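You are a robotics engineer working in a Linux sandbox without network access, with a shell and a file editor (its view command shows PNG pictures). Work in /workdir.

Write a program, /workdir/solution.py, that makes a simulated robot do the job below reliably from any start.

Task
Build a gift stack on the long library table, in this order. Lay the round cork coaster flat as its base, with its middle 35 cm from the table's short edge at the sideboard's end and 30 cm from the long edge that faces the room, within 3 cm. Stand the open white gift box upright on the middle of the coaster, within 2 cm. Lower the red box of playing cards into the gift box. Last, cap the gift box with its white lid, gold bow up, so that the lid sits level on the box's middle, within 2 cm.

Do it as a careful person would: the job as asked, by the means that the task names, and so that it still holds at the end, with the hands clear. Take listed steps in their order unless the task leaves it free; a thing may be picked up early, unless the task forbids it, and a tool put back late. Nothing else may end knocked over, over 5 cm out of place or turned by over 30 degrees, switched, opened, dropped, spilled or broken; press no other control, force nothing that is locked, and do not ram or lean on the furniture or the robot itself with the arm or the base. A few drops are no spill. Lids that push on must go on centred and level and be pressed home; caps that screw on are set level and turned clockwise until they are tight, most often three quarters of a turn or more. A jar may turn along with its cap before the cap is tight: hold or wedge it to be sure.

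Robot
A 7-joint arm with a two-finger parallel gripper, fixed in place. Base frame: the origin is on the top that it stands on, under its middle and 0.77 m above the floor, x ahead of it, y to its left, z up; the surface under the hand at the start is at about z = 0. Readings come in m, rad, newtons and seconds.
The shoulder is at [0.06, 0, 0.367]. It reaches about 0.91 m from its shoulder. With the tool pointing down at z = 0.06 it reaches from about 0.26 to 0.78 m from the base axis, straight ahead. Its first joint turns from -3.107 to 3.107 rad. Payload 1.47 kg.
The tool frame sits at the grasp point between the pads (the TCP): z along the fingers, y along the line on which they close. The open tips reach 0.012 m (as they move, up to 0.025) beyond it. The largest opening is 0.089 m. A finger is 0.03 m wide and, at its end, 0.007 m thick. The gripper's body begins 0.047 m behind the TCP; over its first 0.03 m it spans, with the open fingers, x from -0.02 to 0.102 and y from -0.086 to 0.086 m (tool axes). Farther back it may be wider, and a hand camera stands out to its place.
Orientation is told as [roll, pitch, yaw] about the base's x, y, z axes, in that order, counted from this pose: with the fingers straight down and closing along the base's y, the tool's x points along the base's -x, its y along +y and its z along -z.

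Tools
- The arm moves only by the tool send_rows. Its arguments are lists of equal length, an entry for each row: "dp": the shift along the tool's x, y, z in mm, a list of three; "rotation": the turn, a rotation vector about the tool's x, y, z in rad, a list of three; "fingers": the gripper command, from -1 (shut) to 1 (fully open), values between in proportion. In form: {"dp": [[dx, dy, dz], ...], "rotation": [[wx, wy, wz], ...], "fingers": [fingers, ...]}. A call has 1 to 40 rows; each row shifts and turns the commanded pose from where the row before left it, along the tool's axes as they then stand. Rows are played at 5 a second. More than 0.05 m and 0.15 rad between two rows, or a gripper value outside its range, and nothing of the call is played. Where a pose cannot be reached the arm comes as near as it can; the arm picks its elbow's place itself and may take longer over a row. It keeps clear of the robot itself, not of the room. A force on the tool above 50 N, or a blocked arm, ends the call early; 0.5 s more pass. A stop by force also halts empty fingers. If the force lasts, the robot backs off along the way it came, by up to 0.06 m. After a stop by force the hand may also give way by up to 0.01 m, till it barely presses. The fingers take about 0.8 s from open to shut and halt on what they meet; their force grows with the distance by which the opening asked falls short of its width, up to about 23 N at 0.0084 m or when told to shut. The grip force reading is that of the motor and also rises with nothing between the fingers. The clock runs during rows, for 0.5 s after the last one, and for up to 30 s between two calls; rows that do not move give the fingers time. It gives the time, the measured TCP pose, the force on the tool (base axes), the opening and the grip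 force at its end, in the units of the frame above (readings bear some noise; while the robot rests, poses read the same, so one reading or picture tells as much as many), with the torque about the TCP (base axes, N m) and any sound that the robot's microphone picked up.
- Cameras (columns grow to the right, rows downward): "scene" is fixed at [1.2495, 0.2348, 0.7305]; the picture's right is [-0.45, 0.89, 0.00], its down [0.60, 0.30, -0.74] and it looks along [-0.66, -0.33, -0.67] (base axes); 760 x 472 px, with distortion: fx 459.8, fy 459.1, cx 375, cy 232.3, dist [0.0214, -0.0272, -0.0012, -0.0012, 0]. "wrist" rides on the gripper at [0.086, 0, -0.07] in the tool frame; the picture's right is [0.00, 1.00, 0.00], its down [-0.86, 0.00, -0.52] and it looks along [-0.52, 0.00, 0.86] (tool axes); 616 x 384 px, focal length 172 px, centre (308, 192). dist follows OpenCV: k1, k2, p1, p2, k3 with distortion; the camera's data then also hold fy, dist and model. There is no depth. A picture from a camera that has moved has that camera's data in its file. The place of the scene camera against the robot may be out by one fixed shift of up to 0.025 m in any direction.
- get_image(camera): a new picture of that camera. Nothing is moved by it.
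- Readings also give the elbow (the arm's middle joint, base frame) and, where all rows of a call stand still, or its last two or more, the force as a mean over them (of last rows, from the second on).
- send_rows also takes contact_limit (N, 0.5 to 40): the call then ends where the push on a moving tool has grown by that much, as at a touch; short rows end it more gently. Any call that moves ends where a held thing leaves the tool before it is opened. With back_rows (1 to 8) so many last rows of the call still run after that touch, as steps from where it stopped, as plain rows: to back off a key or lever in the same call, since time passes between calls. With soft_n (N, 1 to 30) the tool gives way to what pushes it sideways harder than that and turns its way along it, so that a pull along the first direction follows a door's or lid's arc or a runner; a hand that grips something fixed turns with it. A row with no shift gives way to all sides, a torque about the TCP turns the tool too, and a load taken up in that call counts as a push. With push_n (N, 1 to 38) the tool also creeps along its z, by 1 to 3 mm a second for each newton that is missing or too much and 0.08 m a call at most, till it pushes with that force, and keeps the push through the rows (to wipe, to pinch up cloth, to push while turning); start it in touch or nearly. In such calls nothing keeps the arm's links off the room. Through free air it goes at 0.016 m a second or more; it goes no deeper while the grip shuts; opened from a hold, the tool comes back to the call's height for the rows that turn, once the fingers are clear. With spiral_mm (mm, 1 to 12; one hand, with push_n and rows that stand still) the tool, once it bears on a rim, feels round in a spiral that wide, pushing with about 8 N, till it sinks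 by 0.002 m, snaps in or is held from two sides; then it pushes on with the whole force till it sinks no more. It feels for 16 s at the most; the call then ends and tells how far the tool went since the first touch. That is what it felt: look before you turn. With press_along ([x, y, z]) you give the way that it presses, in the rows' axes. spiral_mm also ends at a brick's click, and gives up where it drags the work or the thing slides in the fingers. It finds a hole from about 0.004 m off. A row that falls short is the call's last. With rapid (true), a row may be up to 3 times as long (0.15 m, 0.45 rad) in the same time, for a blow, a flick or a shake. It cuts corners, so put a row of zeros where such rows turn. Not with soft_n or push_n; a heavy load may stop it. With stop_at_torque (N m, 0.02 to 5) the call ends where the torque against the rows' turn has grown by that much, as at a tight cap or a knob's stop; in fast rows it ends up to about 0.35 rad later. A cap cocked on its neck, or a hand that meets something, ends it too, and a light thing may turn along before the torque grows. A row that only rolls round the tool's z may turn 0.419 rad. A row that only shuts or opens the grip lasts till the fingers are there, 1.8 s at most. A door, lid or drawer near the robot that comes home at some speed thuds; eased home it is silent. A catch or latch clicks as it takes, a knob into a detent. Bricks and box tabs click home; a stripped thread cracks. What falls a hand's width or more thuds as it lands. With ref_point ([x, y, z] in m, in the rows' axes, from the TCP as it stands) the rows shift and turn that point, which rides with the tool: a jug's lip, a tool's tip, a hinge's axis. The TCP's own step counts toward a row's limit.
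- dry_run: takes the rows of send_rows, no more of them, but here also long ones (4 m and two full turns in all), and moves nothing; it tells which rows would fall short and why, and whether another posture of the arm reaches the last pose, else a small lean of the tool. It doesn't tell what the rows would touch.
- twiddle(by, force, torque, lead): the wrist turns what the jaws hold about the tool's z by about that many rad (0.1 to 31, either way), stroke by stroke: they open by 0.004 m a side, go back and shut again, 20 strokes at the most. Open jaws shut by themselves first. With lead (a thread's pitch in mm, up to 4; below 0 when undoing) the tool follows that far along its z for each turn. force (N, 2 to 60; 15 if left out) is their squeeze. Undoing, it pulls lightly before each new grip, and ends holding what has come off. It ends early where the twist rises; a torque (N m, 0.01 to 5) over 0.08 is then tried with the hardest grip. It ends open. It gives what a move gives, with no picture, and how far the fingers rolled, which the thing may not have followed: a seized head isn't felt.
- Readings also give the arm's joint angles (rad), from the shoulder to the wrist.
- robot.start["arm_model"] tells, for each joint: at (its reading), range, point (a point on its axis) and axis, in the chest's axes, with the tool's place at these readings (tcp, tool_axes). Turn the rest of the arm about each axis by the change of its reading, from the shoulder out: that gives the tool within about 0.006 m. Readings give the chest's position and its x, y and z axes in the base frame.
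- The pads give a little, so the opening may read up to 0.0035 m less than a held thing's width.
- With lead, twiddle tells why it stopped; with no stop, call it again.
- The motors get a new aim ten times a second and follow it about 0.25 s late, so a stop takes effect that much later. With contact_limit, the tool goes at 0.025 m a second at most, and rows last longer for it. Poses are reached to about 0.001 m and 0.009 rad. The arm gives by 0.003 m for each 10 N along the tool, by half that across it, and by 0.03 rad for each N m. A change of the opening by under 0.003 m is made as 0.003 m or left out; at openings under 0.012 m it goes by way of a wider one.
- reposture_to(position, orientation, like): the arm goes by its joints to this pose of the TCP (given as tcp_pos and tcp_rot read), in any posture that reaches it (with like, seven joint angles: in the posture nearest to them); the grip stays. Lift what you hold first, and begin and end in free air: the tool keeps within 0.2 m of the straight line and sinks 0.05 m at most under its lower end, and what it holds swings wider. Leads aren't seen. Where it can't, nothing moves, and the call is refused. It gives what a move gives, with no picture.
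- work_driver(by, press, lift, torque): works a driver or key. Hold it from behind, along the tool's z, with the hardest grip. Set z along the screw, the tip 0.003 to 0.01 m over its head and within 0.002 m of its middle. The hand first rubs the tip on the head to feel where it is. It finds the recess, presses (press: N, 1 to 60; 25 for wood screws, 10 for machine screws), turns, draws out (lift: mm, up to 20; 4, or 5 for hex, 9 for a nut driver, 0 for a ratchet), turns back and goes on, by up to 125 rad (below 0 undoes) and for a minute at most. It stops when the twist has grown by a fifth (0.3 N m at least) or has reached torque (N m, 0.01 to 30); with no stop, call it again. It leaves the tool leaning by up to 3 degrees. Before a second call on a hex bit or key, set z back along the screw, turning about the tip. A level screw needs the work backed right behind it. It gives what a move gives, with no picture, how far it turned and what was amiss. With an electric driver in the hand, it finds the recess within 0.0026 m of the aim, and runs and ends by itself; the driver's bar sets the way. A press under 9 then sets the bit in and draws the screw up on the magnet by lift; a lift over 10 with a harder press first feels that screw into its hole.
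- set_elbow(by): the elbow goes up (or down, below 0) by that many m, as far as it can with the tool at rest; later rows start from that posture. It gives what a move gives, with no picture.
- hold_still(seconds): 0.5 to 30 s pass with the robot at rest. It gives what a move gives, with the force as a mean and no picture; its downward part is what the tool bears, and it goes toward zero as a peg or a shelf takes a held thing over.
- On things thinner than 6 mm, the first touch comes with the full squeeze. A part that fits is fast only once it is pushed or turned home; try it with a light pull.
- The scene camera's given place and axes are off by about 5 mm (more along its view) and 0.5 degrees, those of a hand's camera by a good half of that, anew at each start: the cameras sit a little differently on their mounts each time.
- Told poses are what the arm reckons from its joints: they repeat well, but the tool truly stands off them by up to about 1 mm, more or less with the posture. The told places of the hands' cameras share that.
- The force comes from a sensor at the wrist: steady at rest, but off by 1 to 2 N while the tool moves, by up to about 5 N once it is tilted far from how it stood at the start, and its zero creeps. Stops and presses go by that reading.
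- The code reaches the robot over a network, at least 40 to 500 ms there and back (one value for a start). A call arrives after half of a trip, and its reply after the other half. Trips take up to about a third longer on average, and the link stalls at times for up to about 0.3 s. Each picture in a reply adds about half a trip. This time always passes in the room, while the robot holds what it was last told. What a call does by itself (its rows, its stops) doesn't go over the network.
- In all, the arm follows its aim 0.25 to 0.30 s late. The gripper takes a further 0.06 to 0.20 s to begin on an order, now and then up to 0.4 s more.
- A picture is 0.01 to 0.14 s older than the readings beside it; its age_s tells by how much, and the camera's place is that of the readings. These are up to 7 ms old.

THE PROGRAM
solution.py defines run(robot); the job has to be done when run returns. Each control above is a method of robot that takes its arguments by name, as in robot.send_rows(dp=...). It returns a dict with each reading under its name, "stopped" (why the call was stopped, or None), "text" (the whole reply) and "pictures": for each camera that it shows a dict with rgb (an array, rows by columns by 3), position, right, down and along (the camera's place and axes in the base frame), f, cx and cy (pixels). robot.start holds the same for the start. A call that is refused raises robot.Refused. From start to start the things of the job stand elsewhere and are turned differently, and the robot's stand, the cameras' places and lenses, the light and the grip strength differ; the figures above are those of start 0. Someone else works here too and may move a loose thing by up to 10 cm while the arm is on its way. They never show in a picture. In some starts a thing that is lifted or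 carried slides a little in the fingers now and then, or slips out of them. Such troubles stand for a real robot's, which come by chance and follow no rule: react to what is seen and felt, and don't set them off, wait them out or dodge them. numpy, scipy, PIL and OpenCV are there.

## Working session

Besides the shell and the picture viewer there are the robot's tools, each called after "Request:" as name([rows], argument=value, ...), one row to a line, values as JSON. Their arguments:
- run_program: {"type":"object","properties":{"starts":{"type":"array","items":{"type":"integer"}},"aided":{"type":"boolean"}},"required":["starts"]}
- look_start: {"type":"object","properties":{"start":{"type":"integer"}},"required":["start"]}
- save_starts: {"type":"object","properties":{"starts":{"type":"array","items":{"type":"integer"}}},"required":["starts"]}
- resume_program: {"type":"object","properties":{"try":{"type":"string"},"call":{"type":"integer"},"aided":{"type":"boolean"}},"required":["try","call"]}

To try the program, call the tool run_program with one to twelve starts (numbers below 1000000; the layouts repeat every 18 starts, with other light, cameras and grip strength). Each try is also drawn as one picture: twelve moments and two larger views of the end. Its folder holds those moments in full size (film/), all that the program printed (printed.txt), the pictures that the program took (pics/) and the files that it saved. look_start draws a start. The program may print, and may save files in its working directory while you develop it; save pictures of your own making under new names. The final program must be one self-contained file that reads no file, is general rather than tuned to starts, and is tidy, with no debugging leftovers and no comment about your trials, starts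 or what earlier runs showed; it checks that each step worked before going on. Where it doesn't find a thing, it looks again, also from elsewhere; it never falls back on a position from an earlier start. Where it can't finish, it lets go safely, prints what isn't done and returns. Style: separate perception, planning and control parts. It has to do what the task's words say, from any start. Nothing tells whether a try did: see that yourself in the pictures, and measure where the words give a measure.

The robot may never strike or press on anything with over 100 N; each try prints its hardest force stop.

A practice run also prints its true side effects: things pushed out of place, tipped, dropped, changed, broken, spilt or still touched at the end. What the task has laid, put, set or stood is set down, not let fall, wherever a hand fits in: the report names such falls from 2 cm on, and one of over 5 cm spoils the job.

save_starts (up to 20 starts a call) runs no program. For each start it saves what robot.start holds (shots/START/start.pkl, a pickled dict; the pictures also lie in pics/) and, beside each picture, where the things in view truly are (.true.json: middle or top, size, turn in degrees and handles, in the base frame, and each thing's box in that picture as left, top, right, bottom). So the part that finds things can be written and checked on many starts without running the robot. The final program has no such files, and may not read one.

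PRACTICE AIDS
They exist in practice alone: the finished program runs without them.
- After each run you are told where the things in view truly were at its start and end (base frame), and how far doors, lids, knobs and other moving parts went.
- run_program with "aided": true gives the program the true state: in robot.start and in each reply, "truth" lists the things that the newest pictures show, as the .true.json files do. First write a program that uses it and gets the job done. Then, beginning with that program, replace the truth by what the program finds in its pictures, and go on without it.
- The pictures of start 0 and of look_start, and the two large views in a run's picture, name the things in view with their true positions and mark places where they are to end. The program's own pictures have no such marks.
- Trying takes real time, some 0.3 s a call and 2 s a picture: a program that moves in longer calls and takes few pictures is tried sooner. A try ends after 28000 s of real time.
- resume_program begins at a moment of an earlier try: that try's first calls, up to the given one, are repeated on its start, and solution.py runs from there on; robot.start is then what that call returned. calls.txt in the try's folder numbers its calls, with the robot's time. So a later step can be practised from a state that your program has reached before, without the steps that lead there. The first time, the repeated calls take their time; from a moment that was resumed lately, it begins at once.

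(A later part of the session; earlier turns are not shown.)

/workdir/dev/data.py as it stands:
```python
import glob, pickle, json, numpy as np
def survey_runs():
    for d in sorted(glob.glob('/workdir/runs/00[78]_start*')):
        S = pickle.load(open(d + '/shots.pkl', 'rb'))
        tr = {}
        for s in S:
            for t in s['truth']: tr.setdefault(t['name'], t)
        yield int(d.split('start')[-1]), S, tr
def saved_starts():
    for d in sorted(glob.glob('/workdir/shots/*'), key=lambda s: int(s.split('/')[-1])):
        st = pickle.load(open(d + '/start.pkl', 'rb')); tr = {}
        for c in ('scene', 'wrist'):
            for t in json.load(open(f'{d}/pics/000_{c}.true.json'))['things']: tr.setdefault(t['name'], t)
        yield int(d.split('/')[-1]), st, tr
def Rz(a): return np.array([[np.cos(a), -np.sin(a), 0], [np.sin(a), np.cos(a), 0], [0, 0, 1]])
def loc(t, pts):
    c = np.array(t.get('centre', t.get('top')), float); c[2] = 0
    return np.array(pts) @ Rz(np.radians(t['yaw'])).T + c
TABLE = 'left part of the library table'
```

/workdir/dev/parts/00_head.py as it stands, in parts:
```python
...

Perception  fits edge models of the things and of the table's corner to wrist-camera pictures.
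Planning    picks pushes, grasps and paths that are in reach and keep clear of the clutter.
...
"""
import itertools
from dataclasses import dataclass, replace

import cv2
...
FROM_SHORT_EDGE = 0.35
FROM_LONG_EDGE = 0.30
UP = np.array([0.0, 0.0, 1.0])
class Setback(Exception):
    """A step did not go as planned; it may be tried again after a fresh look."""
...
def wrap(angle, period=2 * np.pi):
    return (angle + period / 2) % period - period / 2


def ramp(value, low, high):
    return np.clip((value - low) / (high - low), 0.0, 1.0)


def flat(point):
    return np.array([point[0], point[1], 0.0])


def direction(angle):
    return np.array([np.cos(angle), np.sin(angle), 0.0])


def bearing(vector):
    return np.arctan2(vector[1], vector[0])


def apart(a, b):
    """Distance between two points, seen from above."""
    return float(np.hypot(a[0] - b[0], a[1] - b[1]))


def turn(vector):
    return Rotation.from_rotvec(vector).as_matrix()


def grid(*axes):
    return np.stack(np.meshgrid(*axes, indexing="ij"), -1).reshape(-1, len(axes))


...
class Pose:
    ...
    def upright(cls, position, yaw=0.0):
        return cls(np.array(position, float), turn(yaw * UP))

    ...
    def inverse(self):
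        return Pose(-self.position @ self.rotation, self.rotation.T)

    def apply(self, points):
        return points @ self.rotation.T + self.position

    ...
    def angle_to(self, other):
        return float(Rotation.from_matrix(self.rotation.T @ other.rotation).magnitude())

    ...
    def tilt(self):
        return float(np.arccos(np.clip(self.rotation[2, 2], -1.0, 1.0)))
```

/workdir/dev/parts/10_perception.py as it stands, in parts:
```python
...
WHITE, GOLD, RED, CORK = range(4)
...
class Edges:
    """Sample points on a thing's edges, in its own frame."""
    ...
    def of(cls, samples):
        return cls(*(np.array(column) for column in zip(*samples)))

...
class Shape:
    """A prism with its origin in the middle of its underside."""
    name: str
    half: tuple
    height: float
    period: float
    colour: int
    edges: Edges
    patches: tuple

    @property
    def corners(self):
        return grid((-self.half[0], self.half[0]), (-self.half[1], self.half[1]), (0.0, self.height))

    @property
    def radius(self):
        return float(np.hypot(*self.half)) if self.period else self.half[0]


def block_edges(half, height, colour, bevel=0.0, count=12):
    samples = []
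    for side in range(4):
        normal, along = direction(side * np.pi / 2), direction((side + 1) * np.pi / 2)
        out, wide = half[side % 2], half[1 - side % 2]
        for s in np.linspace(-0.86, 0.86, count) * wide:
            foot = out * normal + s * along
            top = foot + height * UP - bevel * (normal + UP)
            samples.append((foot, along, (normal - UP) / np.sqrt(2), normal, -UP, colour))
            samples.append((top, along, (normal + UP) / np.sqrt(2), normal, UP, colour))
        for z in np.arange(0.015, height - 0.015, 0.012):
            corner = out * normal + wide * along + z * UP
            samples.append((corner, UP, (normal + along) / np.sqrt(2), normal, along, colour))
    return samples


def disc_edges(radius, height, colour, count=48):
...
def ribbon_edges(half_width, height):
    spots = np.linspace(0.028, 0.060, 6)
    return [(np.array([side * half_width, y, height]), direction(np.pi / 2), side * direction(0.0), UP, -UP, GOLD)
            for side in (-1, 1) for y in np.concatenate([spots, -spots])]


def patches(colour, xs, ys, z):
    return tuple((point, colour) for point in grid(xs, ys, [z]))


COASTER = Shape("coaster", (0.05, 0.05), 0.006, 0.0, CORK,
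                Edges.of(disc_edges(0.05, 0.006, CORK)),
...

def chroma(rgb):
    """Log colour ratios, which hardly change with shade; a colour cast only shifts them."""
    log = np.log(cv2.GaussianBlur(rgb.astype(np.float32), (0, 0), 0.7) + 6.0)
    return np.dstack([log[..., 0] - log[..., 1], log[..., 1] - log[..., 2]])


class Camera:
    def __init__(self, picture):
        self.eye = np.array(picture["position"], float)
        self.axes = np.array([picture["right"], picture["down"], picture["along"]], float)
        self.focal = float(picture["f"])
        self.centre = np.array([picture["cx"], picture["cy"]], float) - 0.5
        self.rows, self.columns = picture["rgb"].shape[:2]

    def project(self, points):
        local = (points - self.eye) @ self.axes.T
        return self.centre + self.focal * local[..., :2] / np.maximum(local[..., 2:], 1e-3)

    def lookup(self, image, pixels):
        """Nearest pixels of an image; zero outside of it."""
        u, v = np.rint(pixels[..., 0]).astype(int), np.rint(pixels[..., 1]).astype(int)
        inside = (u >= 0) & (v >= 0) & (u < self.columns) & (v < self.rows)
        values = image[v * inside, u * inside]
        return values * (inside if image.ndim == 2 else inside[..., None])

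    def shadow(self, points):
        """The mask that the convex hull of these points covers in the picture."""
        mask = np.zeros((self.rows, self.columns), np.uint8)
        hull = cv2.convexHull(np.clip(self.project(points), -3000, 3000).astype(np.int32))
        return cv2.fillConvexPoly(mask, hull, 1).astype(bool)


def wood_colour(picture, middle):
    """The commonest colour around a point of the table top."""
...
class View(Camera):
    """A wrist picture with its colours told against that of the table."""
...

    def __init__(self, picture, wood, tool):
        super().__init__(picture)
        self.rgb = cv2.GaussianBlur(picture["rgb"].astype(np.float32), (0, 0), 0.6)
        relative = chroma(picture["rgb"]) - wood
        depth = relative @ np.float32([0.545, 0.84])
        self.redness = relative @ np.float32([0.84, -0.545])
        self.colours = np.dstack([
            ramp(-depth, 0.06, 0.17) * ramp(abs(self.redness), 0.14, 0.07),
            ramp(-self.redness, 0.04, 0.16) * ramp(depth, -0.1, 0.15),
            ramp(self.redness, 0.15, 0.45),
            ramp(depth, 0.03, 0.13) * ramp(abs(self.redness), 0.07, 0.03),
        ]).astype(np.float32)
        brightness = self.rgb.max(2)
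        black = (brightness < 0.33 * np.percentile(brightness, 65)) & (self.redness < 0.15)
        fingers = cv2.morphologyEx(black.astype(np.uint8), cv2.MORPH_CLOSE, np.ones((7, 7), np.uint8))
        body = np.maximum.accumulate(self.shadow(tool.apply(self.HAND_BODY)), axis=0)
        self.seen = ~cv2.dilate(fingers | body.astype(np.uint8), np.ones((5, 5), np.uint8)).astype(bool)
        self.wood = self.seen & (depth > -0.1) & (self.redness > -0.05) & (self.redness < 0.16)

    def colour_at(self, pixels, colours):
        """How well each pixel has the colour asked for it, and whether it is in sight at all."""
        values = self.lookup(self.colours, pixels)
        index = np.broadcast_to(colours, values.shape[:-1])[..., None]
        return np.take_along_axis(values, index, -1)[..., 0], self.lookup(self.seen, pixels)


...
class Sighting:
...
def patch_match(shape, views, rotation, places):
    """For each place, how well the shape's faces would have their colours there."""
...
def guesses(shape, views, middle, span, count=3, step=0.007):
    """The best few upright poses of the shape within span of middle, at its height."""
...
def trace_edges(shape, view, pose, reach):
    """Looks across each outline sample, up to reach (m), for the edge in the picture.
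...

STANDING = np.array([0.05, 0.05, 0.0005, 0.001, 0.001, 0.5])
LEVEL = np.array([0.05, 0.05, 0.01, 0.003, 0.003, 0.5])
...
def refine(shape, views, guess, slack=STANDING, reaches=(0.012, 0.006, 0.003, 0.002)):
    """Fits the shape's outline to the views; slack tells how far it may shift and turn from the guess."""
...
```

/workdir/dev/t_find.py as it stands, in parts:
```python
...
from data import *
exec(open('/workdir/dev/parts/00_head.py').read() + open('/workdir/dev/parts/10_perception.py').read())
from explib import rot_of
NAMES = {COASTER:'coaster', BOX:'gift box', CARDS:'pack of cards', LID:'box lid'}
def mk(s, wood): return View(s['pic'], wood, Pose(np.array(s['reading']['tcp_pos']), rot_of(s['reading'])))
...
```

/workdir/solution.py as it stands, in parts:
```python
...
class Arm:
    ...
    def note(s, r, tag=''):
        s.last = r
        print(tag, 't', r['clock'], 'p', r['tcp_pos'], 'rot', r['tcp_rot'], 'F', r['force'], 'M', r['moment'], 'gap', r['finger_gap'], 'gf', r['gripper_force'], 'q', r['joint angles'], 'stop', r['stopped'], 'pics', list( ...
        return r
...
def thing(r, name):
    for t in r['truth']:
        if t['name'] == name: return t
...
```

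View /tmp/a.png

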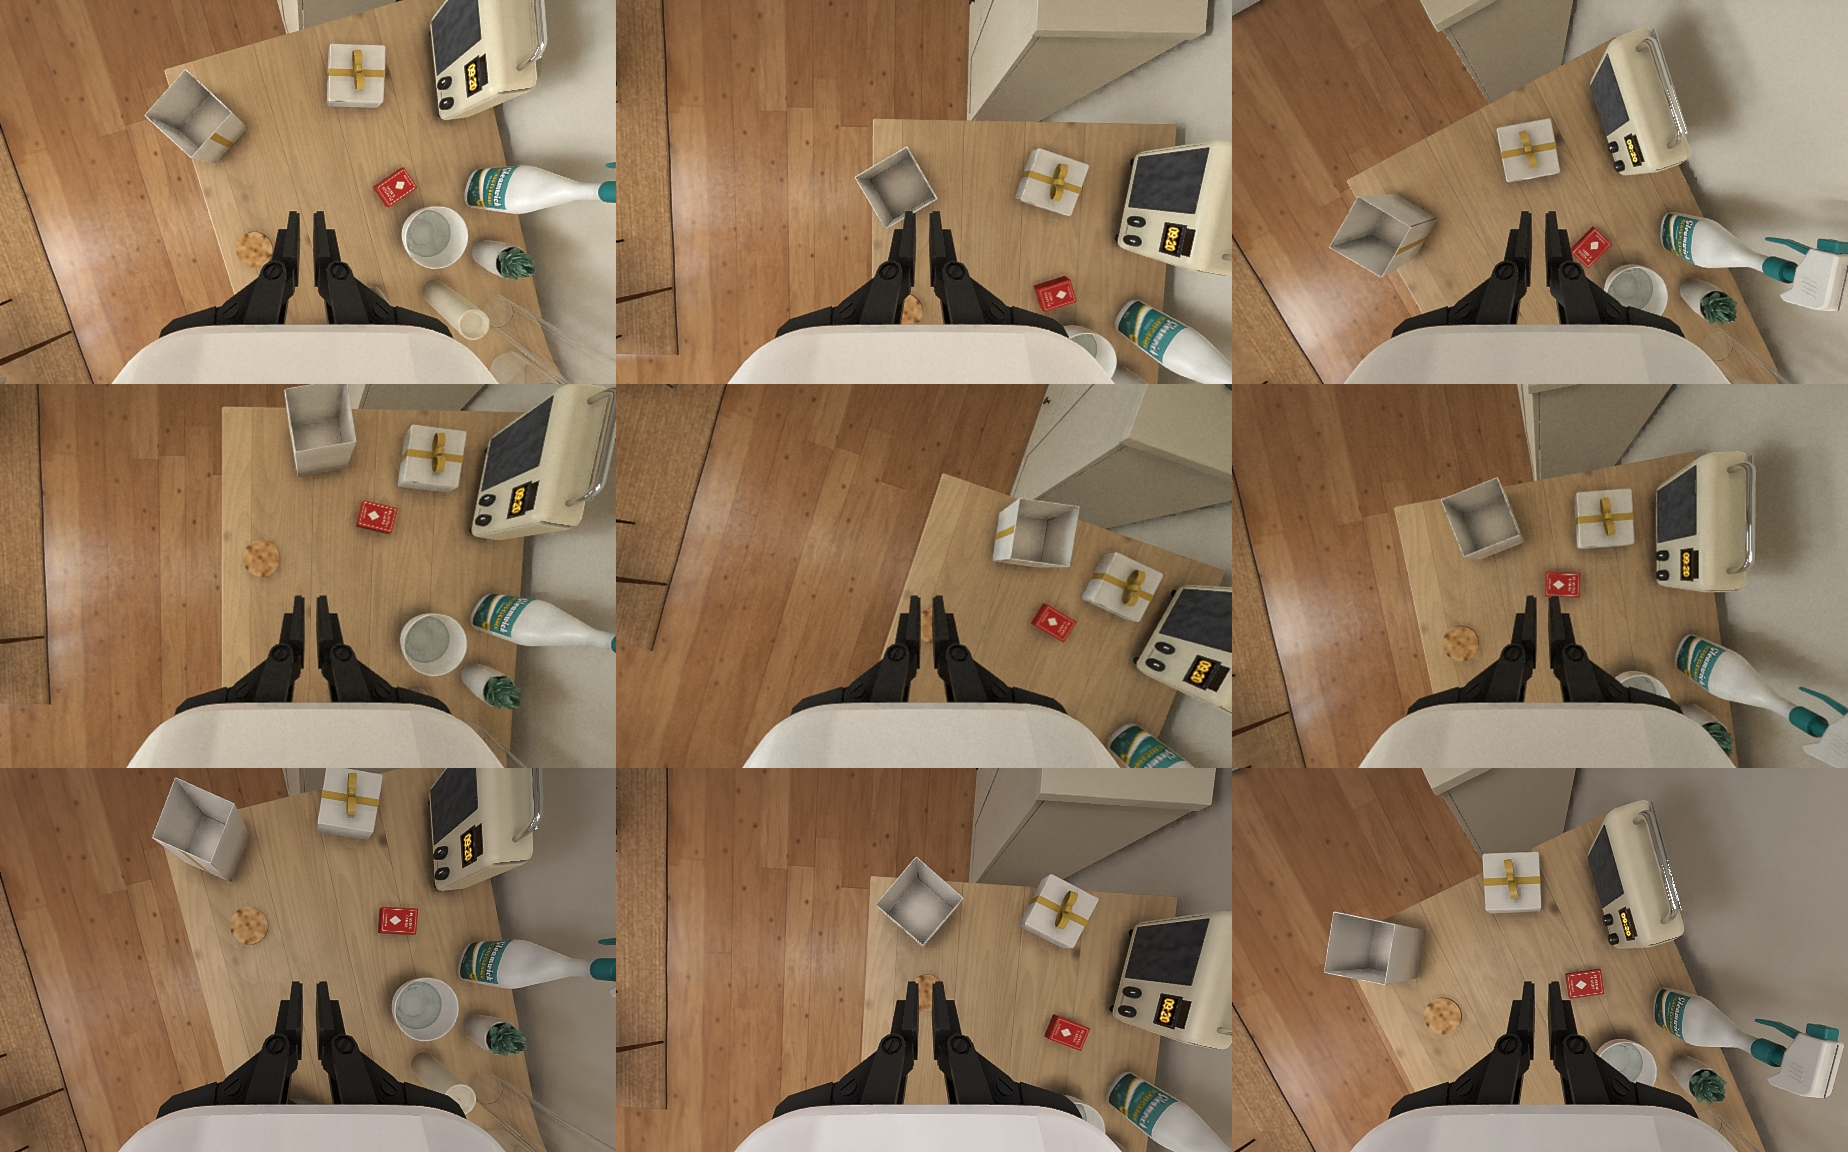

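```bash
cd /workdir/dev
cat > t_ba.py <<'E'
from t_find import *
from scipy.optimize import least_squares
from scipy.sparse import lil_matrix
np.set_printoptions(precision=2, suppress=True, linewidth=180)
SH = list(NAMES)
obs = []; starts = []
for s, S, tr in survey_runs():
    sc = S[0]['pic']; C = sc['position'] - sc['along'] * sc['position'][2] / sc['along'][2]
    wood = wood_colour(S[2]['pic'], C); k = len(starts); starts.append(s)
    for x in S[2:5] + S[6:]:
        v = mk(x, wood)
        now = {t['name']: t for t in x['truth']}
        for j, (sh, n) in enumerate(NAMES.items()):
            if n not in now: continue
            t = now[n]
            if np.abs(np.array(t['centre']) - tr[n]['centre']).max() > 0.002: continue
            P = Pose.upright(flat(t['centre']), np.radians(t['yaw']))
            sg = refine(sh, [v], P, LEVEL)
            if not sg.sure or sg.shown < 0.6: continue
            pts, hit, nrm, found, _ = trace_edges(sh, v, sg.pose, 0.002)
            m = ((v.project(sg.pose.apply(pts)) - hit) * nrm).sum(1)
            ok = found & (abs(m) < 1.6)
            obs.append((k, j, P, v.eye, v.axes, v.focal, v.centre, pts[ok], hit[ok], nrm[ok]))
pickle.dump((starts, [(k, j, P.position, P.yaw, *r) for k, j, P, *r in obs]), open('/tmp/obs.pkl', 'wb'))
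print(len(obs))
E
time python t_ba.py
cat > t_ba2.py <<'E'
import pickle, numpy as np
from scipy.spatial.transform import Rotation as Rot
from data import Rz
np.set_printoptions(precision=2, suppress=True, linewidth=180)
starts, obs = pickle.load(open('/tmp/obs.pkl', 'rb')); N = len(starts)
# params: shared 4x(dx, dy, dtop, pxbias) + ribbon + cx, cy ; per start 6 + 4x3 + f
HALF = [(.05,.05),(.065,.065),(.033,.046),(.069,.069)]
def res(o, sh, mount, d):
    k, j, p, yaw, eye, ax, f, c, pts, hit, nrm = o
    q = pts.copy(); a = sh[4*j:4*j+4]
    rib = (j == 3) & (abs(abs(q[:,0]) - .008) < 1e-6)
    q[:,0] *= 1 + a[0]/HALF[j][0]; q[:,1] *= 1 + a[1 if j == 2 else 0]/HALF[j][1]
    q[:,2] += a[2] * q[:,2] / pts[:,2].max() if pts[:,2].max() > 0 else 0
    q[rib,0] = pts[rib,0] * (1 + sh[16]/.008)
    W = q @ Rz(yaw + d[2]).T + p + [d[0], d[1], 0]
    L = ((W - eye) @ ax.T - mount[:3]) @ Rot.from_rotvec(mount[3:6]).as_matrix()
    return ((c + sh[17:19] + f * (1 + mount[6]) * L[:,:2]/L[:,2:] - hit) * nrm).sum(1) + a[3]
n = 19 + N*19; x = np.zeros(n)
sig = np.r_[np.tile([.003,.003,.003,1.],4), .003, .5, .5, np.tile(np.r_[.005,.005,.008,.01,.01,.01,1e-5, np.tile([.0004,.0004,.006],4)], N)]
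for it in range(4):
    H = np.diag(sig**-2.); g = x/sig**2; tot = []
    for o in obs:
        k, j = o[:2]; b = 19 + k*19
        idx = np.r_[4*j:4*j+4, 16,17,18, b:b+7, b+7+3*j:b+10+3*j]
        F = lambda x: res(o, x[:19], x[b:b+7], x[b+7+3*j:b+10+3*j])
        r = F(x); J = np.zeros((len(r), len(idx)))
        for m, i in enumerate(idx):
            y = x.copy(); y[i] += 1e-6; J[:,m] = (F(y) - r)/1e-6
        w = 1/(1+(r/.6)**2)/.8**2
        H[np.ix_(idx,idx)] += J.T @ (w[:,None]*J); g[idx] += J.T @ (w*r); tot.append(r)
    x -= np.linalg.solve(H, g); print('rms', np.concatenate(tot).std())
for j, nme in enumerate(['coaster','box','cards','lid']): print(nme, x[4*j:4*j+3]*1000, 'px', round(x[4*j+3],2))
print('ribbon', x[16]*1000, 'centre', x[17:19])
M = x[19:].reshape(N,19)
for s, m in zip(starts, M): print(s, m[:3]*1000, np.degrees(m[3:6]))
pickle.dump(dict(zip(starts, M[:,:6])), open('/tmp/mounts.pkl','wb'))
E
time python t_ba2.py
```

```text
372
rms 1.8990335779908505
rms 0.586961943016519
rms 0.5021606974579553
rms 0.4955086885979127
coaster [-0.27  0.   -1.27] px 0.01
box [ 0.09  0.   -0.36] px 0.24
cards [ 0.29  0.37 -0.99] px -0.26
lid [ 0.32  0.   -0.57] px -0.05
ribbon 0.9361870132232679 centre [-0.18 -0.35]
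18 [-1.24 -0.84  3.86] [ 0.3  -0.34  0.15]
19 [-0.43 -2.1  -1.56] [ 0.07  0.53 -0.16]
20 [-3.88  0.01  2.17] [ 0.38 -0.17  0.34]
21 [0.05 0.21 4.81] [-0.05 -0.08 -0.31]
22 [-4.44 -1.1  -1.11] [ 0.2  -0.09  0.07]
23 [ 2.53 -0.75 -1.41] [0.18 0.12 0.27]
24 [-0.63  3.08 -3.96] [ 0.13  0.   -0.05]
25 [ 1.04 -3.79 -0.45] [-0.15  0.06 -0.16]
26 [-0.26 -4.95  0.02] [-0.16  0.05 -0.16]
27 [-2.38  1.47 10.13] [ 0.24 -0.06  0.04]
28 [-3.07 -2.22  8.15] [-0.31  0.32  0.13]
29 [-1.44 -2.15 -2.14] [-0.16 -0.06  0.2 ]
30 [-2.46 -1.67 -4.51] [ 0.18 -0.24  0.05]
31 [-0.    0.86 -5.44] [-0.03 -0.53 -0.03]
32 [-2.13  0.4   0.49] [0.21 0.14 0.03]
33 [-1.04  0.31  4.1 ] [-0.19 -0.26 -0.27]
34 [-1.54 -3.18  3.27] [ 0.17  0.15 -0.24]
35 [-4.05 -2.63  0.61] [-0.25 -0.22 -0.4 ]
real	0m5.247s
user	0m5.033s
sys	0m0.246s

real	0m1.418s
user	0m1.599s
sys	0m0.020s
```

```bash
cd /workdir/dev; cat > t_table.py <<'E'
from t_find import *
def find_corner(views, middle, span=0.75, cell=0.005):
    axis = np.arange(-span, span, cell)
    pixels = [view.project(middle + grid(axis, axis, [0.0])) for view in views]
    seen = sum(view.lookup(view.wood, at).astype(np.float32) for view, at in zip(views, pixels))
    red = sum(view.lookup(view.wood * (ramp(view.redness, 0.015, 0.055) * 2 - 1), at) for view, at in zip(views, pixels))
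    floor = (red / np.maximum(seen, 1)).reshape(len(axis), -1).astype(np.float32)
    def best_at(yaw):
        centre = (len(axis) / 2,) * 2
        turned = cv2.warpAffine(floor, cv2.getRotationMatrix2D(centre, -np.degrees(yaw), 1.0), floor.shape)
        score = []
        for image, length in ((turned, 0.4), (turned.T, 0.6)):
            count = int(length / cell)
            inner = cv2.filter2D(np.maximum(-image, 0), -1, np.float32([[1], [1], [1], [0], [0], [0], [0]]) / 3)
            outer = cv2.filter2D(np.maximum(image, 0), -1, np.float32([[0], [0], [0], [0], [1], [1], [1]]) / 3)
            score.append(cv2.blur(inner * outer, (count, 1), anchor=(count - 1, 0), borderType=cv2.BORDER_CONSTANT))
        total = np.sqrt(np.maximum(score[0] * score[1].T, 0))
        i, j = np.unravel_index(total.argmax(), total.shape)
        return float(total[i, j]), Pose.upright(middle, yaw) @ Pose.upright([axis[i], axis[j], 0.0])
    _, rough = max(map(best_at, np.radians(np.arange(0, 360, 2))), key=lambda e: e[0])
    return max(map(best_at, rough.yaw + np.radians(np.arange(-2, 2, 0.25))), key=lambda e: e[0])
for s, S, tr in survey_runs():
    sc = S[0]['pic']; C = sc['position'] - sc['along'] * sc['position'][2] / sc['along'][2]
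    wood = wood_colour(S[2]['pic'], C)
    V = [mk(x, wood) for x in S[2:5]]
    t0 = time.time(); mid = np.array([0.06, 0, 0]) + 0.58 * direction(bearing(C - [0.06, 0, 0]))
    sc, P = find_corner(V, mid)
    g = loc(tr[TABLE], [[-0.07, 0.10, 0]])[0]
    print(s, round(sc, 2), np.round((P.apply(np.array([-0.35, -0.30, 0])) - g) * 1000, 1), round(np.degrees(P.yaw), 2), round(time.time() - t0, 1), np.round(C - g, 2))
E
python t_table.py
```

```text
18 0.73 [-4.5 -4.2  0. ] 0.0 0.2 [-0.07  0.02  0.  ]
19 0.71 [-3.2  2.6  0. ] 0.0 0.2 [-0.15  0.05  0.  ]
20 0.71 [-5.2 -1.9  0. ] 0.0 0.2 [-0.15  0.05  0.  ]
21 0.84 [ 2.7 -1.2  0. ] 0.0 0.2 [-0.07  0.06  0.  ]
22 0.7 [-6.8 -4.6  0. ] 0.0 0.2 [-0.11  0.13  0.  ]
23 0.61 [-5.8  0.5  0. ] 0.0 0.2 [-0.13  0.08  0.  ]
24 0.83 [-3.4 -3.1  0. ] 0.0 0.2 [-0.1   0.02  0.  ]
25 0.95 [-4.2 -0.8  0. ] 0.0 0.2 [-0.12  0.03  0.  ]
26 0.82 [-5.8 -4.6  0. ] 0.0 0.2 [-0.2   0.08 -0.  ]
27 0.62 [5.4 0.9 0. ] 0.0 0.2 [-0.07  0.05  0.  ]
28 0.7 [5.5 3.3 0. ] 0.0 0.2 [ 0.13 -0.15  0.  ]
29 0.82 [-0.8 -1.4  0. ] 0.0 0.2 [-0.15  0.02  0.  ]
30 0.61 [-5.2 -6.   0. ] 0.0 0.2 [0.   0.06 0.  ]
31 0.57 [ -7.8 -12.7   0. ] 0.0 0.2 [-0.14 -0.   -0.  ]
32 0.93 [-0.5 -3.   0. ] 0.0 0.2 [-0.1   0.04  0.  ]
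33 0.76 [ 4.  -0.7  0. ] 44.75 0.2 [-0.01 -0.06  0.  ]
34 0.65 [-5.  -0.7  0. ] 44.75 0.2 [0.04 0.   0.  ]
35 0.75 [ -0.6 -10.4   0. ] 0.0 0.2 [-0.16  0.05  0.  ]
```

```bash
cd /workdir/dev/parts; python - <<'E'
s = open('00_head.py').read()
s = s.replace('''import itertools
from dataclasses import dataclass, replace
''', '''import copy
from dataclasses import dataclass, replace
from itertools import product
''')
s = s.replace('''def grid(*axes):''', '''def grid(*axes):''')
s = s.replace('''        return float(np.arccos(np.clip(self.rotation[2, 2], -1.0, 1.0)))

''', '''        return float(np.arccos(np.clip(self.rotation[2, 2], -1.0, 1.0)))


def nudge(change):
    """The pose of a shift and a rotation vector, given in one row."""
    return Pose(change[:3], turn(change[3:]))


ORIGIN = nudge(np.zeros(6))

''')
open('00_head.py', 'w').write(s)

s = open('10_perception.py').read()
s = s.replace('''    period: float
    colour: int
    edges''', '''    period: float       # the turn after which it looks the same; 0 if it is round
    edges''')
s = s.replace('''        return float(np.hypot(*self.half)) if self.period else self.half[0]
''', '''        return float(np.hypot(*self.half)) if self.period else self.half[0]

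    def distance(self, points):
        """How far points in its own frame are outside of it."""
        x, y = abs(points[:, :2]).T
        sides = [x - self.half[0], y - self.half[1]] if self.period else [np.hypot(x, y) - self.radius]
        beyond = np.array(sides + [points[:, 2] - self.height])
        return np.linalg.norm(np.maximum(beyond, 0.0), axis=0) + np.minimum(beyond.max(0), 0.0)
''')
s = s.replace("def block_edges(half, height, colour, bevel=0.0, count=12):", "def block_edges(half, height, colour, count=12):")
s = s.replace('''            top = foot + height * UP - bevel * (normal + UP)
''', '')
s = s.replace("samples.append((top, along", "samples.append((foot + height * UP, along")
a, b = s.index('COASTER = Shape('), s.index('def chroma')
s = s[:a] + '''LID_TOP = 0.0285
COASTER = Shape("coaster", (0.05, 0.05), 0.006, 0.0,
                Edges.of(disc_edges(0.0498, 0.005, CORK)),
                patches(CORK, (-0.025, 0.0, 0.025), (-0.025, 0.0, 0.025), 0.006))
BOX = Shape("gift box", (0.0653, 0.0653), 0.097, np.pi / 2,
            Edges.of(block_edges((0.0653, 0.0653), 0.097, WHITE)),
            patches(WHITE, (-0.05, 0.0, 0.05), (-0.05, 0.0, 0.05), 0.097))
CARDS = Shape("playing cards", (0.033, 0.046), 0.019, np.pi,
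              Edges.of(block_edges((0.033, 0.046), 0.018, RED)),
              patches(RED, (-0.02, 0.02), (-0.03, -0.01, 0.01, 0.03), 0.019))
LID = Shape("lid", (0.0693, 0.0693), 0.052, np.pi,
            Edges.of(block_edges((0.0693, 0.0693), LID_TOP, WHITE) + ribbon_edges(0.009, LID_TOP)),
            patches(WHITE, (-0.045, 0.045), (-0.05, 0.05), LID_TOP)
            + patches(GOLD, (0.0,), (-0.055, 0.055), LID_TOP)
            + patches(GOLD, (-0.022, 0.0, 0.022), (0.0,), 0.046))
THINGS = (BOX, LID, CARDS, COASTER)

BOX_WALL = 0.003
BOX_FLOOR = 0.004
LID_SEAT = 0.071        # the height of the lid's lower edge over the box's foot, once it is home
BOW_WIDTH = 0.018
BOW_SKEW = 0.14         # the bow's long axis against the lid's x


''' + s[b:]
s = s.replace('''    def __init__(self, picture):
        self.eye = np.array(picture["position"], float)
        self.axes = np.array([picture["right"], picture["down"], picture["along"]], float)
''', '''    def __init__(self, picture, mount=ORIGIN):
        axes = np.column_stack([picture["right"], picture["down"], picture["along"]])
        self.pose = Pose(np.array(picture["position"], float), axes) @ mount
        self.eye = self.pose.position
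''')
s = s.replace("local = (points - self.eye) @ self.axes.T", "local = (points - self.eye) @ self.pose.rotation")
s = s.replace('''    def __init__(self, picture, wood, tool):
        super().__init__(picture)''', '''    def __init__(self, picture, tool, wood, mount):
        super().__init__(picture, mount)''')
s = s.replace('''        self.seen = ~cv2.dilate(fingers | body.astype(np.uint8), np.ones((5, 5), np.uint8)).astype(bool)
''', '''        self.seen = ~widen(fingers | body)
''')
s = s.replace('''class Camera:''', '''def widen(mask):
    return cv2.dilate(mask.astype(np.uint8), np.ones((5, 5), np.uint8)).astype(bool)


class Camera:''')
s = s.replace('''    def colour_at(self''', '''    def past(self, shape, pose):
        """The same view less what the shape hides."""
        view = copy.copy(self)
        view.seen = self.seen & ~widen(self.shadow(pose.apply(shape.corners)))
        return view

    def colour_at(self''')
a = s.index('STANDING = np.array')
s = s[:a] + '''# How far a fit may shift and turn a thing from its guess, and the wrist camera from its told place.
STANDING = np.array([0.05, 0.05, 0.0003, 0.001, 0.001, 0.5])
LEVEL = np.array([0.05, 0.05, 0.01, 0.003, 0.003, 0.5])
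LOOSE = np.array([0.02, 0.02, 0.02, 0.1, 0.1, 0.2])
MOUNT = np.array([0.003, 0.003, 0.005, 0.004, 0.004, 0.004])


def fit_edges(arrange, slack, reaches=(0.012, 0.006, 0.003, 0.002)):
    """Finds the change for which the (shape, view, pose) entries of arrange(change) match the pictures.

    Gives the change, the share of the outline in sight that fits, and the share in sight.
    """
    def misses(change):
        return np.concatenate([((view.project(pose.apply(points)) - hit) * normal).sum(1)
                               for (_, view, pose), (points, hit, normal, _, _) in zip(arrange(change), traces)])

    change = np.zeros(len(slack))
    for reach in reaches:
        traces = [trace_edges(*entry, reach) for entry in arrange(change)]
        found = np.concatenate([trace[3] for trace in traces])
        shown = len(found) / sum(trace[4] for trace in traces)
        if found.sum() < 8:
            return change, 0.0, shown
        for _ in range(4):
            miss = misses(change)
            slopes = np.column_stack([(misses(change + 1e-5 * unit) - miss) / 1e-5 for unit in np.eye(len(slack))])
            spread = np.clip(1.5 * np.median(abs(miss[found])), 0.4, 10.0)
            weight = found / (1 + (miss / (1.5 * spread)) ** 2) ** 2 / (2 * spread) ** 2
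            change -= np.linalg.solve(slopes.T @ (weight[:, None] * slopes) + np.diag(slack ** -2.0),
                                      slopes.T @ (weight * miss) + change / slack ** 2)
    return change, float((found & (abs(misses(change)) < 1.6)).mean()), shown


def refine(shape, views, guess, slack=LEVEL):
    change, fit, shown = fit_edges(lambda change: [(shape, view, guess @ nudge(change)) for view in views], slack)
    pose = guess @ nudge(change)
    faces = patch_match(shape, views, pose.rotation, pose.position[None])[0]
    plausible = faces > 0.5 and abs(change[2]) < 0.008 + slack[2]
    return Sighting(pose, fit * plausible, shown)


def find(shape, views, middle, span, slack=LEVEL):
    """The surest sighting of the shape within span of middle and at about its height, or None."""
    sightings = [refine(shape, views, guess, slack) for guess in guesses(shape, views, middle, span)]
    sightings = [sighting for sighting in sightings if sighting.sure]
    return max(sightings, key=lambda sighting: sighting.fit * min(sighting.shown, 0.6), default=None)


def calibrate(views, poses):
    """How the wrist camera stands off its told place, from things on the table in several views."""
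    def arrange(change):
        mount, *moves = map(nudge, change.reshape(-1, 6))
        frames = [view.pose @ mount.inverse() @ view.pose.inverse() for view in views]
        return [(shape, view, frame @ Pose.upright(flat(pose.position), pose.yaw) @ move)
                for (shape, pose), move in zip(poses.items(), moves) for view, frame in zip(views, frames)]

    change, fit, _ = fit_edges(arrange, np.concatenate([MOUNT] + [STANDING] * len(poses)))
    return nudge(change[:6]) if fit > 0.6 else ORIGIN


def find_corner(views, middle, span=0.75, cell=0.005):
    """The table's corner with the redder floor beyond both edges, or None.

    Its x points out over the short edge to the sideboard, its y over the long edge into the room.
    """
    axis = np.arange(-span, span, cell)
    votes = [view.lookup(np.dstack([view.wood * (2 * ramp(view.redness, 0.015, 0.055) - 1), view.wood]),
                         view.project(middle + grid(axis, axis, [0.0]))) for view in views]
    red, count = sum(votes).T
    floor = (red / np.maximum(count, 1)).reshape(len(axis), -1).astype(np.float32)
    before = np.float32([[1], [1], [1], [0], [0], [0], [0]]) / 3

    def edge_leading_to(image, length):
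        step = cv2.filter2D(np.maximum(-image, 0), -1, before) * cv2.filter2D(np.maximum(image, 0), -1, before[::-1])
        cells = int(length / cell)
        return cv2.blur(step, (cells, 1), anchor=(cells - 1, 0), borderType=cv2.BORDER_CONSTANT)

    def best_of(yaws):
        results = []
        for yaw in yaws:
            warp = cv2.getRotationMatrix2D((len(axis) / 2,) * 2, -np.degrees(yaw), 1.0)
            turned = cv2.warpAffine(floor, warp, floor.shape)
            score = edge_leading_to(turned, 0.4) * edge_leading_to(turned.T, 0.6).T
            i, j = np.unravel_index(score.argmax(), score.shape)
            results.append((score[i, j], Pose.upright(middle, yaw) @ Pose.upright([axis[i], axis[j], 0.0])))
        return max(results, key=lambda result: result[0])

    _, rough = best_of(np.radians(np.arange(0, 360, 2)))
    score, corner = best_of(rough.yaw + np.radians(np.arange(-2, 2, 0.25)))
    return corner if score > 0.08 else None


class FreeSpace:
    """The room that the clutter leaves: a point is free if some view shows bare wood behind it."""

    def __init__(self, views, poses):
        self.maps = []
        for view in views:
            bare = view.wood.copy()
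            for shape, pose in poses.items():
                bare |= view.seen & widen(view.shadow(pose.apply(shape.corners)))
            bare = cv2.medianBlur(bare.astype(np.uint8), 5)
            self.maps.append((view, cv2.distanceTransform(bare, cv2.DIST_L2, 3)))

    def room(self, points):
        """The free distance around each point, as far as the views prove it."""
        return np.max([view.lookup(pixels_free, view.project(points)) / view.focal
                       * ((points - view.eye) @ view.pose.rotation[:, 2]) for view, pixels_free in self.maps], 0)


class Scene:
    """What is known of the table and of the things on it."""

    def __init__(self, overview):
        camera = Camera(overview)
        gaze = camera.pose.rotation[:, 2]
        self.focus = camera.eye - gaze * camera.eye[2] / gaze[2]
        self.wood = None
        self.mount = None
        self.corner = None
        self.free = None
        self.poses = {}
        self.cards_inside = False

    @property
    def goal(self):
        return self.corner.apply(np.array([-FROM_SHORT_EDGE, -FROM_LONG_EDGE, 0.0]))

    @property
    def complete(self):
        return self.corner is not None and len(self.poses) + self.cards_inside == len(THINGS)

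    def view(self, picture, tool):
        if self.wood is None:
            self.wood = wood_colour(picture, self.focus)
        return View(picture, tool, self.wood, self.mount or ORIGIN)

    def take_in(self, shots, earlier):
        """Finds everything anew in pictures from above; earlier poses vouch only for what is covered."""
        views = [self.view(*shot) for shot in shots]
        self.find_things(views, earlier)
        if self.mount is None and len(self.poses) >= 2:
            self.mount = calibrate(views, self.poses)
            return self.take_in(shots, earlier)
        self.corner = self.corner or find_corner(views, self.focus)
        if self.corner:
            self.focus = self.goal
        self.free = FreeSpace(views, self.poses)

    def find_things(self, views, earlier):
        if BOX in earlier:
            lid = find(LID, views, earlier[BOX].position + (LID_SEAT + 0.012) * UP, 0.04, LOOSE)
            if lid:
                self.poses = {**earlier, LID: lid.pose}
                return
        self.poses, self.cards_inside = {}, False
        for shape in THINGS:
            if shape is CARDS and BOX in self.poses and self.shows_red_in_box(views):
                self.cards_inside = True
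                continue
            sighting = find(shape, self.past_others(views, shape), self.focus, 0.48)
            if sighting:
                self.poses[shape] = sighting.pose
        if COASTER not in self.poses and COASTER in earlier and BOX in self.poses:
            if apart(earlier[COASTER].position, self.poses[BOX].position) < 0.04:
                self.poses[COASTER] = earlier[COASTER]

    def past_others(self, views, shape):
        """The views less what taller things hide."""
        for other in THINGS[:THINGS.index(shape)]:
            if other in self.poses and self.poses[other].position[2] + other.height > shape.height:
                views = [view.past(other, self.poses[other]) for view in views]
        return views

    def shows_red_in_box(self, views):
        box = self.poses[BOX]
        view = min(views, key=lambda view: apart(view.eye, box.position))
        span = np.linspace(-0.045, 0.045, 20)
        red, _ = view.colour_at(view.project(box.apply(grid(span, span, [0.02]))), RED)
        return bool(red.mean() > 0.12)

    def follow(self, shape, views):
        """Looks for a thing at and around its last place; tells how far it has shifted, or raises if it is gone."""
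        last = self.poses[shape]
        if last.position[2] < 0.03:
            views = self.past_others(views, shape)
        slack = LEVEL if last.tilt < 0.02 else LOOSE
        sighting = refine(shape, views, last, slack)
        if sighting.shown <= 0.3:
            return ORIGIN
        if sighting.fit < 0.8:
            sighting = find(shape, views, last.position, 0.14, slack) or sighting
        if not sighting.sure:
            raise Setback(f"the {shape.name} is no longer where it was")
        spin = wrap(sighting.pose.yaw - last.yaw, shape.period) if shape.period else 0.0
        self.poses[shape] = Pose(sighting.pose.position,
                                 sighting.pose.rotation @ turn((last.yaw + spin - sighting.pose.yaw) * UP))
        return Pose.upright(self.poses[shape].position, spin) @ Pose.upright(-last.position)


'''
open('10_perception.py', 'w').write(s)
E
cat > 20_planning.py <<'E'
# ----------------------------------------------------------------------------------------------
# Planning
# ----------------------------------------------------------------------------------------------

SHOULDER = np.array([0.06, 0.0, 0.367])
WIDEST = 0.0888
FINGER_HALF = 0.015
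HOVER = 0.21            # the hand's height while it travels empty
MARGIN = 0.02           # the room that a plan would like to leave around hand and load
FORK = 0.055            # the opening at which both finger tips bear on the coaster's rim


def hand_pose(position, heading, lean=0.0):
    """Fingers down and camera toward heading, with the finger tips leaning that way by lean."""
    return Pose(np.array(position, float), turn(heading * UP) @ turn([0.0, -lean, 0.0]) @ np.diag([1.0, -1.0, -1.0]))


def azimuth(point):
    return bearing(point - SHOULDER)


def heading_of(hand):
    return bearing(hand.rotation[:, 1]) + np.pi / 2


def twist(hand):
    """How far the camera is turned from pointing away from the robot."""
    return wrap(heading_of(hand) - azimuth(hand.position))


def at_height(pose, height):
    return pose.shifted((height - pose.position[2]) * UP)


def blend(start, end, shares, start_twist=None):
    """Poses on the straight way between two hand poses; the wrist never turns through its limit."""
    first = azimuth(start.position) + (twist(start) if start_twist is None else start_twist)
    last = azimuth(start.position) + wrap(azimuth(end.position) - azimuth(start.position)) + twist(end)
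    tilt = turn(-first * UP) @ start.rotation
    retilt = Rotation.from_matrix(tilt.T @ turn(-last * UP) @ end.rotation).as_rotvec()
    return [Pose(start.position + share * (end.position - start.position),
                 turn((first + share * (last - first)) * UP) @ tilt @ turn(share * retilt)) for share in shares]


def in_reach(hand):
    axis = hand.rotation[:, 2]
    wrist = hand.position - 0.247 * axis - SHOULDER
    along = wrist @ axis
    stretch = np.hypot(along, np.linalg.norm(wrist - along * axis) - 0.076)
    return stretch < 0.642 and np.hypot(*wrist[:2]) > 0.21 and abs(twist(hand)) < 2.1


def tip_length(opening):
    """How far the finger tips reach beyond the grasp point."""
    return float(np.interp(opening, [0.0, 0.022, 0.044, 0.067, 0.078, 0.089],
                           [0.0246, 0.0254, 0.024, 0.0199, 0.0165, 0.0125]))


def hand_points(opening):
    """Points on the outside of the hand, in the tool's frame."""
    pad, tip, knuckle = opening / 2, tip_length(opening), 0.054 + 0.37 * opening
    finger = [(pad, tip), (pad + 0.007, tip), (pad + 0.013, 0.0), (pad + 0.014, -0.025),
              (pad + 0.028, -0.048), (knuckle, -0.07), (knuckle, -0.09)]
    ring = np.array([0.05 * direction(angle) for angle in np.arange(8) * np.pi / 4])
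    return np.vstack([grid((-FINGER_HALF, FINGER_HALF), (-y, y), [z]) for y, z in finger] + [
        grid((-0.025, 0.025), (-0.052, 0.0, 0.052), (-0.063, -0.1)),
        grid((0.05, 0.078, 0.105), (-0.02, 0.02), (-0.07, -0.11)),
        grid([-0.055], (-0.025, 0.025), (-0.09, -0.14)),
        ring - 0.14 * UP, ring - 0.18 * UP])


def outline_points(shape):
    return shape.edges.point[::3]


@dataclass(frozen=True, eq=False)
class Move:
    """A hand pose to come down into, with what speaks against it."""
    hand: Pose
    opening: float
    cost: float
    blocker: Shape = None   # a thing of the job that is in the way
    thing: Pose = None      # where the move's thing is meant to be then
    end: Pose = None        # where the hand goes from there, in a push


def cheapest(moves, what):
    moves = [move for move in moves if move is not None]
    if not moves:
        raise Setback(f"{what} is out of reach")
    return min(moves, key=lambda move: move.cost)


def survey_stations(focus, wider):
    """Hand poses that look straight down from above the work area, each turned differently."""
    middle, radius = azimuth(focus), np.clip(apart(focus, SHOULDER), 0.45, 0.6)
    stations = [(0.4, 0.4, 0.9), (0.0, radius - 0.04, 0.0), (-0.35, 0.58, -0.9)]
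    if wider:
        stations = [(-0.3, 0.36, -0.3), (0.0, 0.7, 0.0), (0.35, 0.66, 0.4), (0.8, 0.42, 0.0)]
    return [hand_pose(flat(SHOULDER) + out * direction(middle + swing) + 0.36 * UP, middle + swing + spin, 0.5)
            for swing, out, spin in stations]


class Planner:
    def __init__(self, scene):
        self.scene = scene
        self.failed = []    # hand poses that could not be reached or gave no hold

    def crowding(self, points, things):
        """The cost of points that come near the things or the clutter, and the thing they would hit."""
        unproved = ramp(self.scene.free.room(points), MARGIN, 0.0) ** 2 * ramp(points[:, 2], 0.22, 0.12)
        gaps = {shape: shape.distance(pose.inverse().apply(points)).min() for shape, pose in things.items()}
        nearest = min(gaps, key=gaps.get, default=None)
        cost = 0.3 * unproved.sum() + sum(4.0 * max(1.0 - gap / MARGIN, 0.0) ** 2 for gap in gaps.values())
        return cost, nearest if nearest and gaps[nearest] < 0.004 else None

    def others(self, *shapes):
        return {shape: pose for shape, pose in self.scene.poses.items() if shape not in (*shapes, COASTER)}

    def rate(self, hand, opening, dislike, things, load=None, **extras):
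        """The move down into a hand pose, or None if it is out of reach."""
        if not (in_reach(hand) and in_reach(at_height(hand, HOVER))):
            return None
        points = hand.apply(hand_points(opening))
        points = np.vstack([points, points + 0.04 * UP] + ([] if load is None else [load]))
        cost, blocker = self.crowding(points, things)
        tried = sum(np.linalg.norm(hand.position - other.position) < 0.012 and hand.angle_to(other) < 0.2
                    for other in self.failed)
        return Move(hand, opening, cost + dislike + 0.15 * twist(hand) ** 2 + 2.0 * tried, blocker, **extras)

    # Pushing the coaster

    def strokes(self, start, end):
        """Ways to push the coaster from start to end with the two finger tips."""
        way = direction(bearing(end - start))
        lead = np.sqrt(COASTER.radius ** 2 - (FORK / 2) ** 2)
        travel = flat(end - start) + 0.014 * way
        for sense, lean in product((1, -1), (0.0, 0.15, 0.3, 0.45)):
            hand = hand_pose(flat(start) - (lead + 0.014) * way + 0.0025 * UP, bearing(sense * way), -sense * lean)
            hand = hand @ Pose.upright([-sense * FINGER_HALF, 0.0, -tip_length(FORK)])
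            last = hand.shifted(travel)
            if in_reach(last) and in_reach(at_height(last, HOVER)):
                sweep = np.vstack([hand.apply(hand_points(FORK)), flat(start) + outline_points(COASTER)])
                load = np.vstack([sweep + share * travel for share in np.linspace(0.1, 1.0, 10)])
                yield self.rate(hand, FORK, 2.0 * lean + 0.3 * (sense < 0), self.others(), load, end=last)

    def push(self):
        """The next push toward the goal: the straight one, or the first of two."""
        start, goal = self.scene.poses[COASTER].position, self.scene.goal
        moves = [move for move in self.strokes(start, goal) if move]
        if min((move.cost for move in moves), default=np.inf) > 3.0:
            for angle, length in product(np.arange(16) * np.pi / 8, (0.05, 0.1)):
                via = start + length * direction(angle)
                onward = [move for move in self.strokes(via, goal) if move and not move.blocker]
                if onward and self.on_table(via, 0.06):
                    rest = 2.0 + min(move.cost for move in onward)
                    moves += [replace(move, cost=move.cost + rest) for move in self.strokes(start, via) if move]
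        return cheapest(moves, "the coaster")

    # Grasping

    @staticmethod
    def box_holds():
        """(hand in the box's frame, opening, dislike, how far the fingers will turn it)"""
        for side, sense, lean, slide in product(range(4), (1, -1), (0.3, 0.5, 0.7), (0.0, -0.025)):
            out = direction(side * np.pi / 2)
            heading = bearing(out) + sense * np.pi / 2
            grip = (BOX.half[0] - BOX_WALL / 2) * out + slide * direction(heading) + (BOX.height - 0.008) * UP
            yield hand_pose(grip, heading, lean), 0.04, 2.0 * (lean - 0.3) + 30 * abs(slide), 0.0

    @staticmethod
    def card_holds(straight):
        leans, slides = ((0.0,), (0.0,)) if straight else ((-0.3, 0.0, 0.3, 0.6), (-0.025, 0.0, 0.025))
        for sense, lean, slide, opening in product((1, -1), leans, slides, (WIDEST, 0.078)):
            grip = slide * direction(np.pi / 2) + (0.026 + 0.005 * abs(lean)) * UP
            yield (hand_pose(grip, sense * np.pi / 2, lean), opening,
                   abs(lean) + 20 * abs(slide) + 20 * (WIDEST - opening), 0.0)

    @staticmethod
    def lid_holds():
        for flip, askew, lean, slide in product((0.0, np.pi), np.linspace(-0.9, 0.9, 13),
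                                                (0.35, 0.5, 0.65, 0.8), (0.0, -0.014, -0.028)):
            opening = 0.028 + BOW_WIDTH / np.cos(askew) + 2 * FINGER_HALF * abs(np.tan(askew))
            height = LID_TOP + 0.003 + tip_length(BOW_WIDTH) * np.cos(lean) + FINGER_HALF * np.sin(lean)
            grip = slide * direction(BOW_SKEW + flip) + height * UP
            yield (hand_pose(grip, BOW_SKEW + flip + askew, lean), min(opening, WIDEST),
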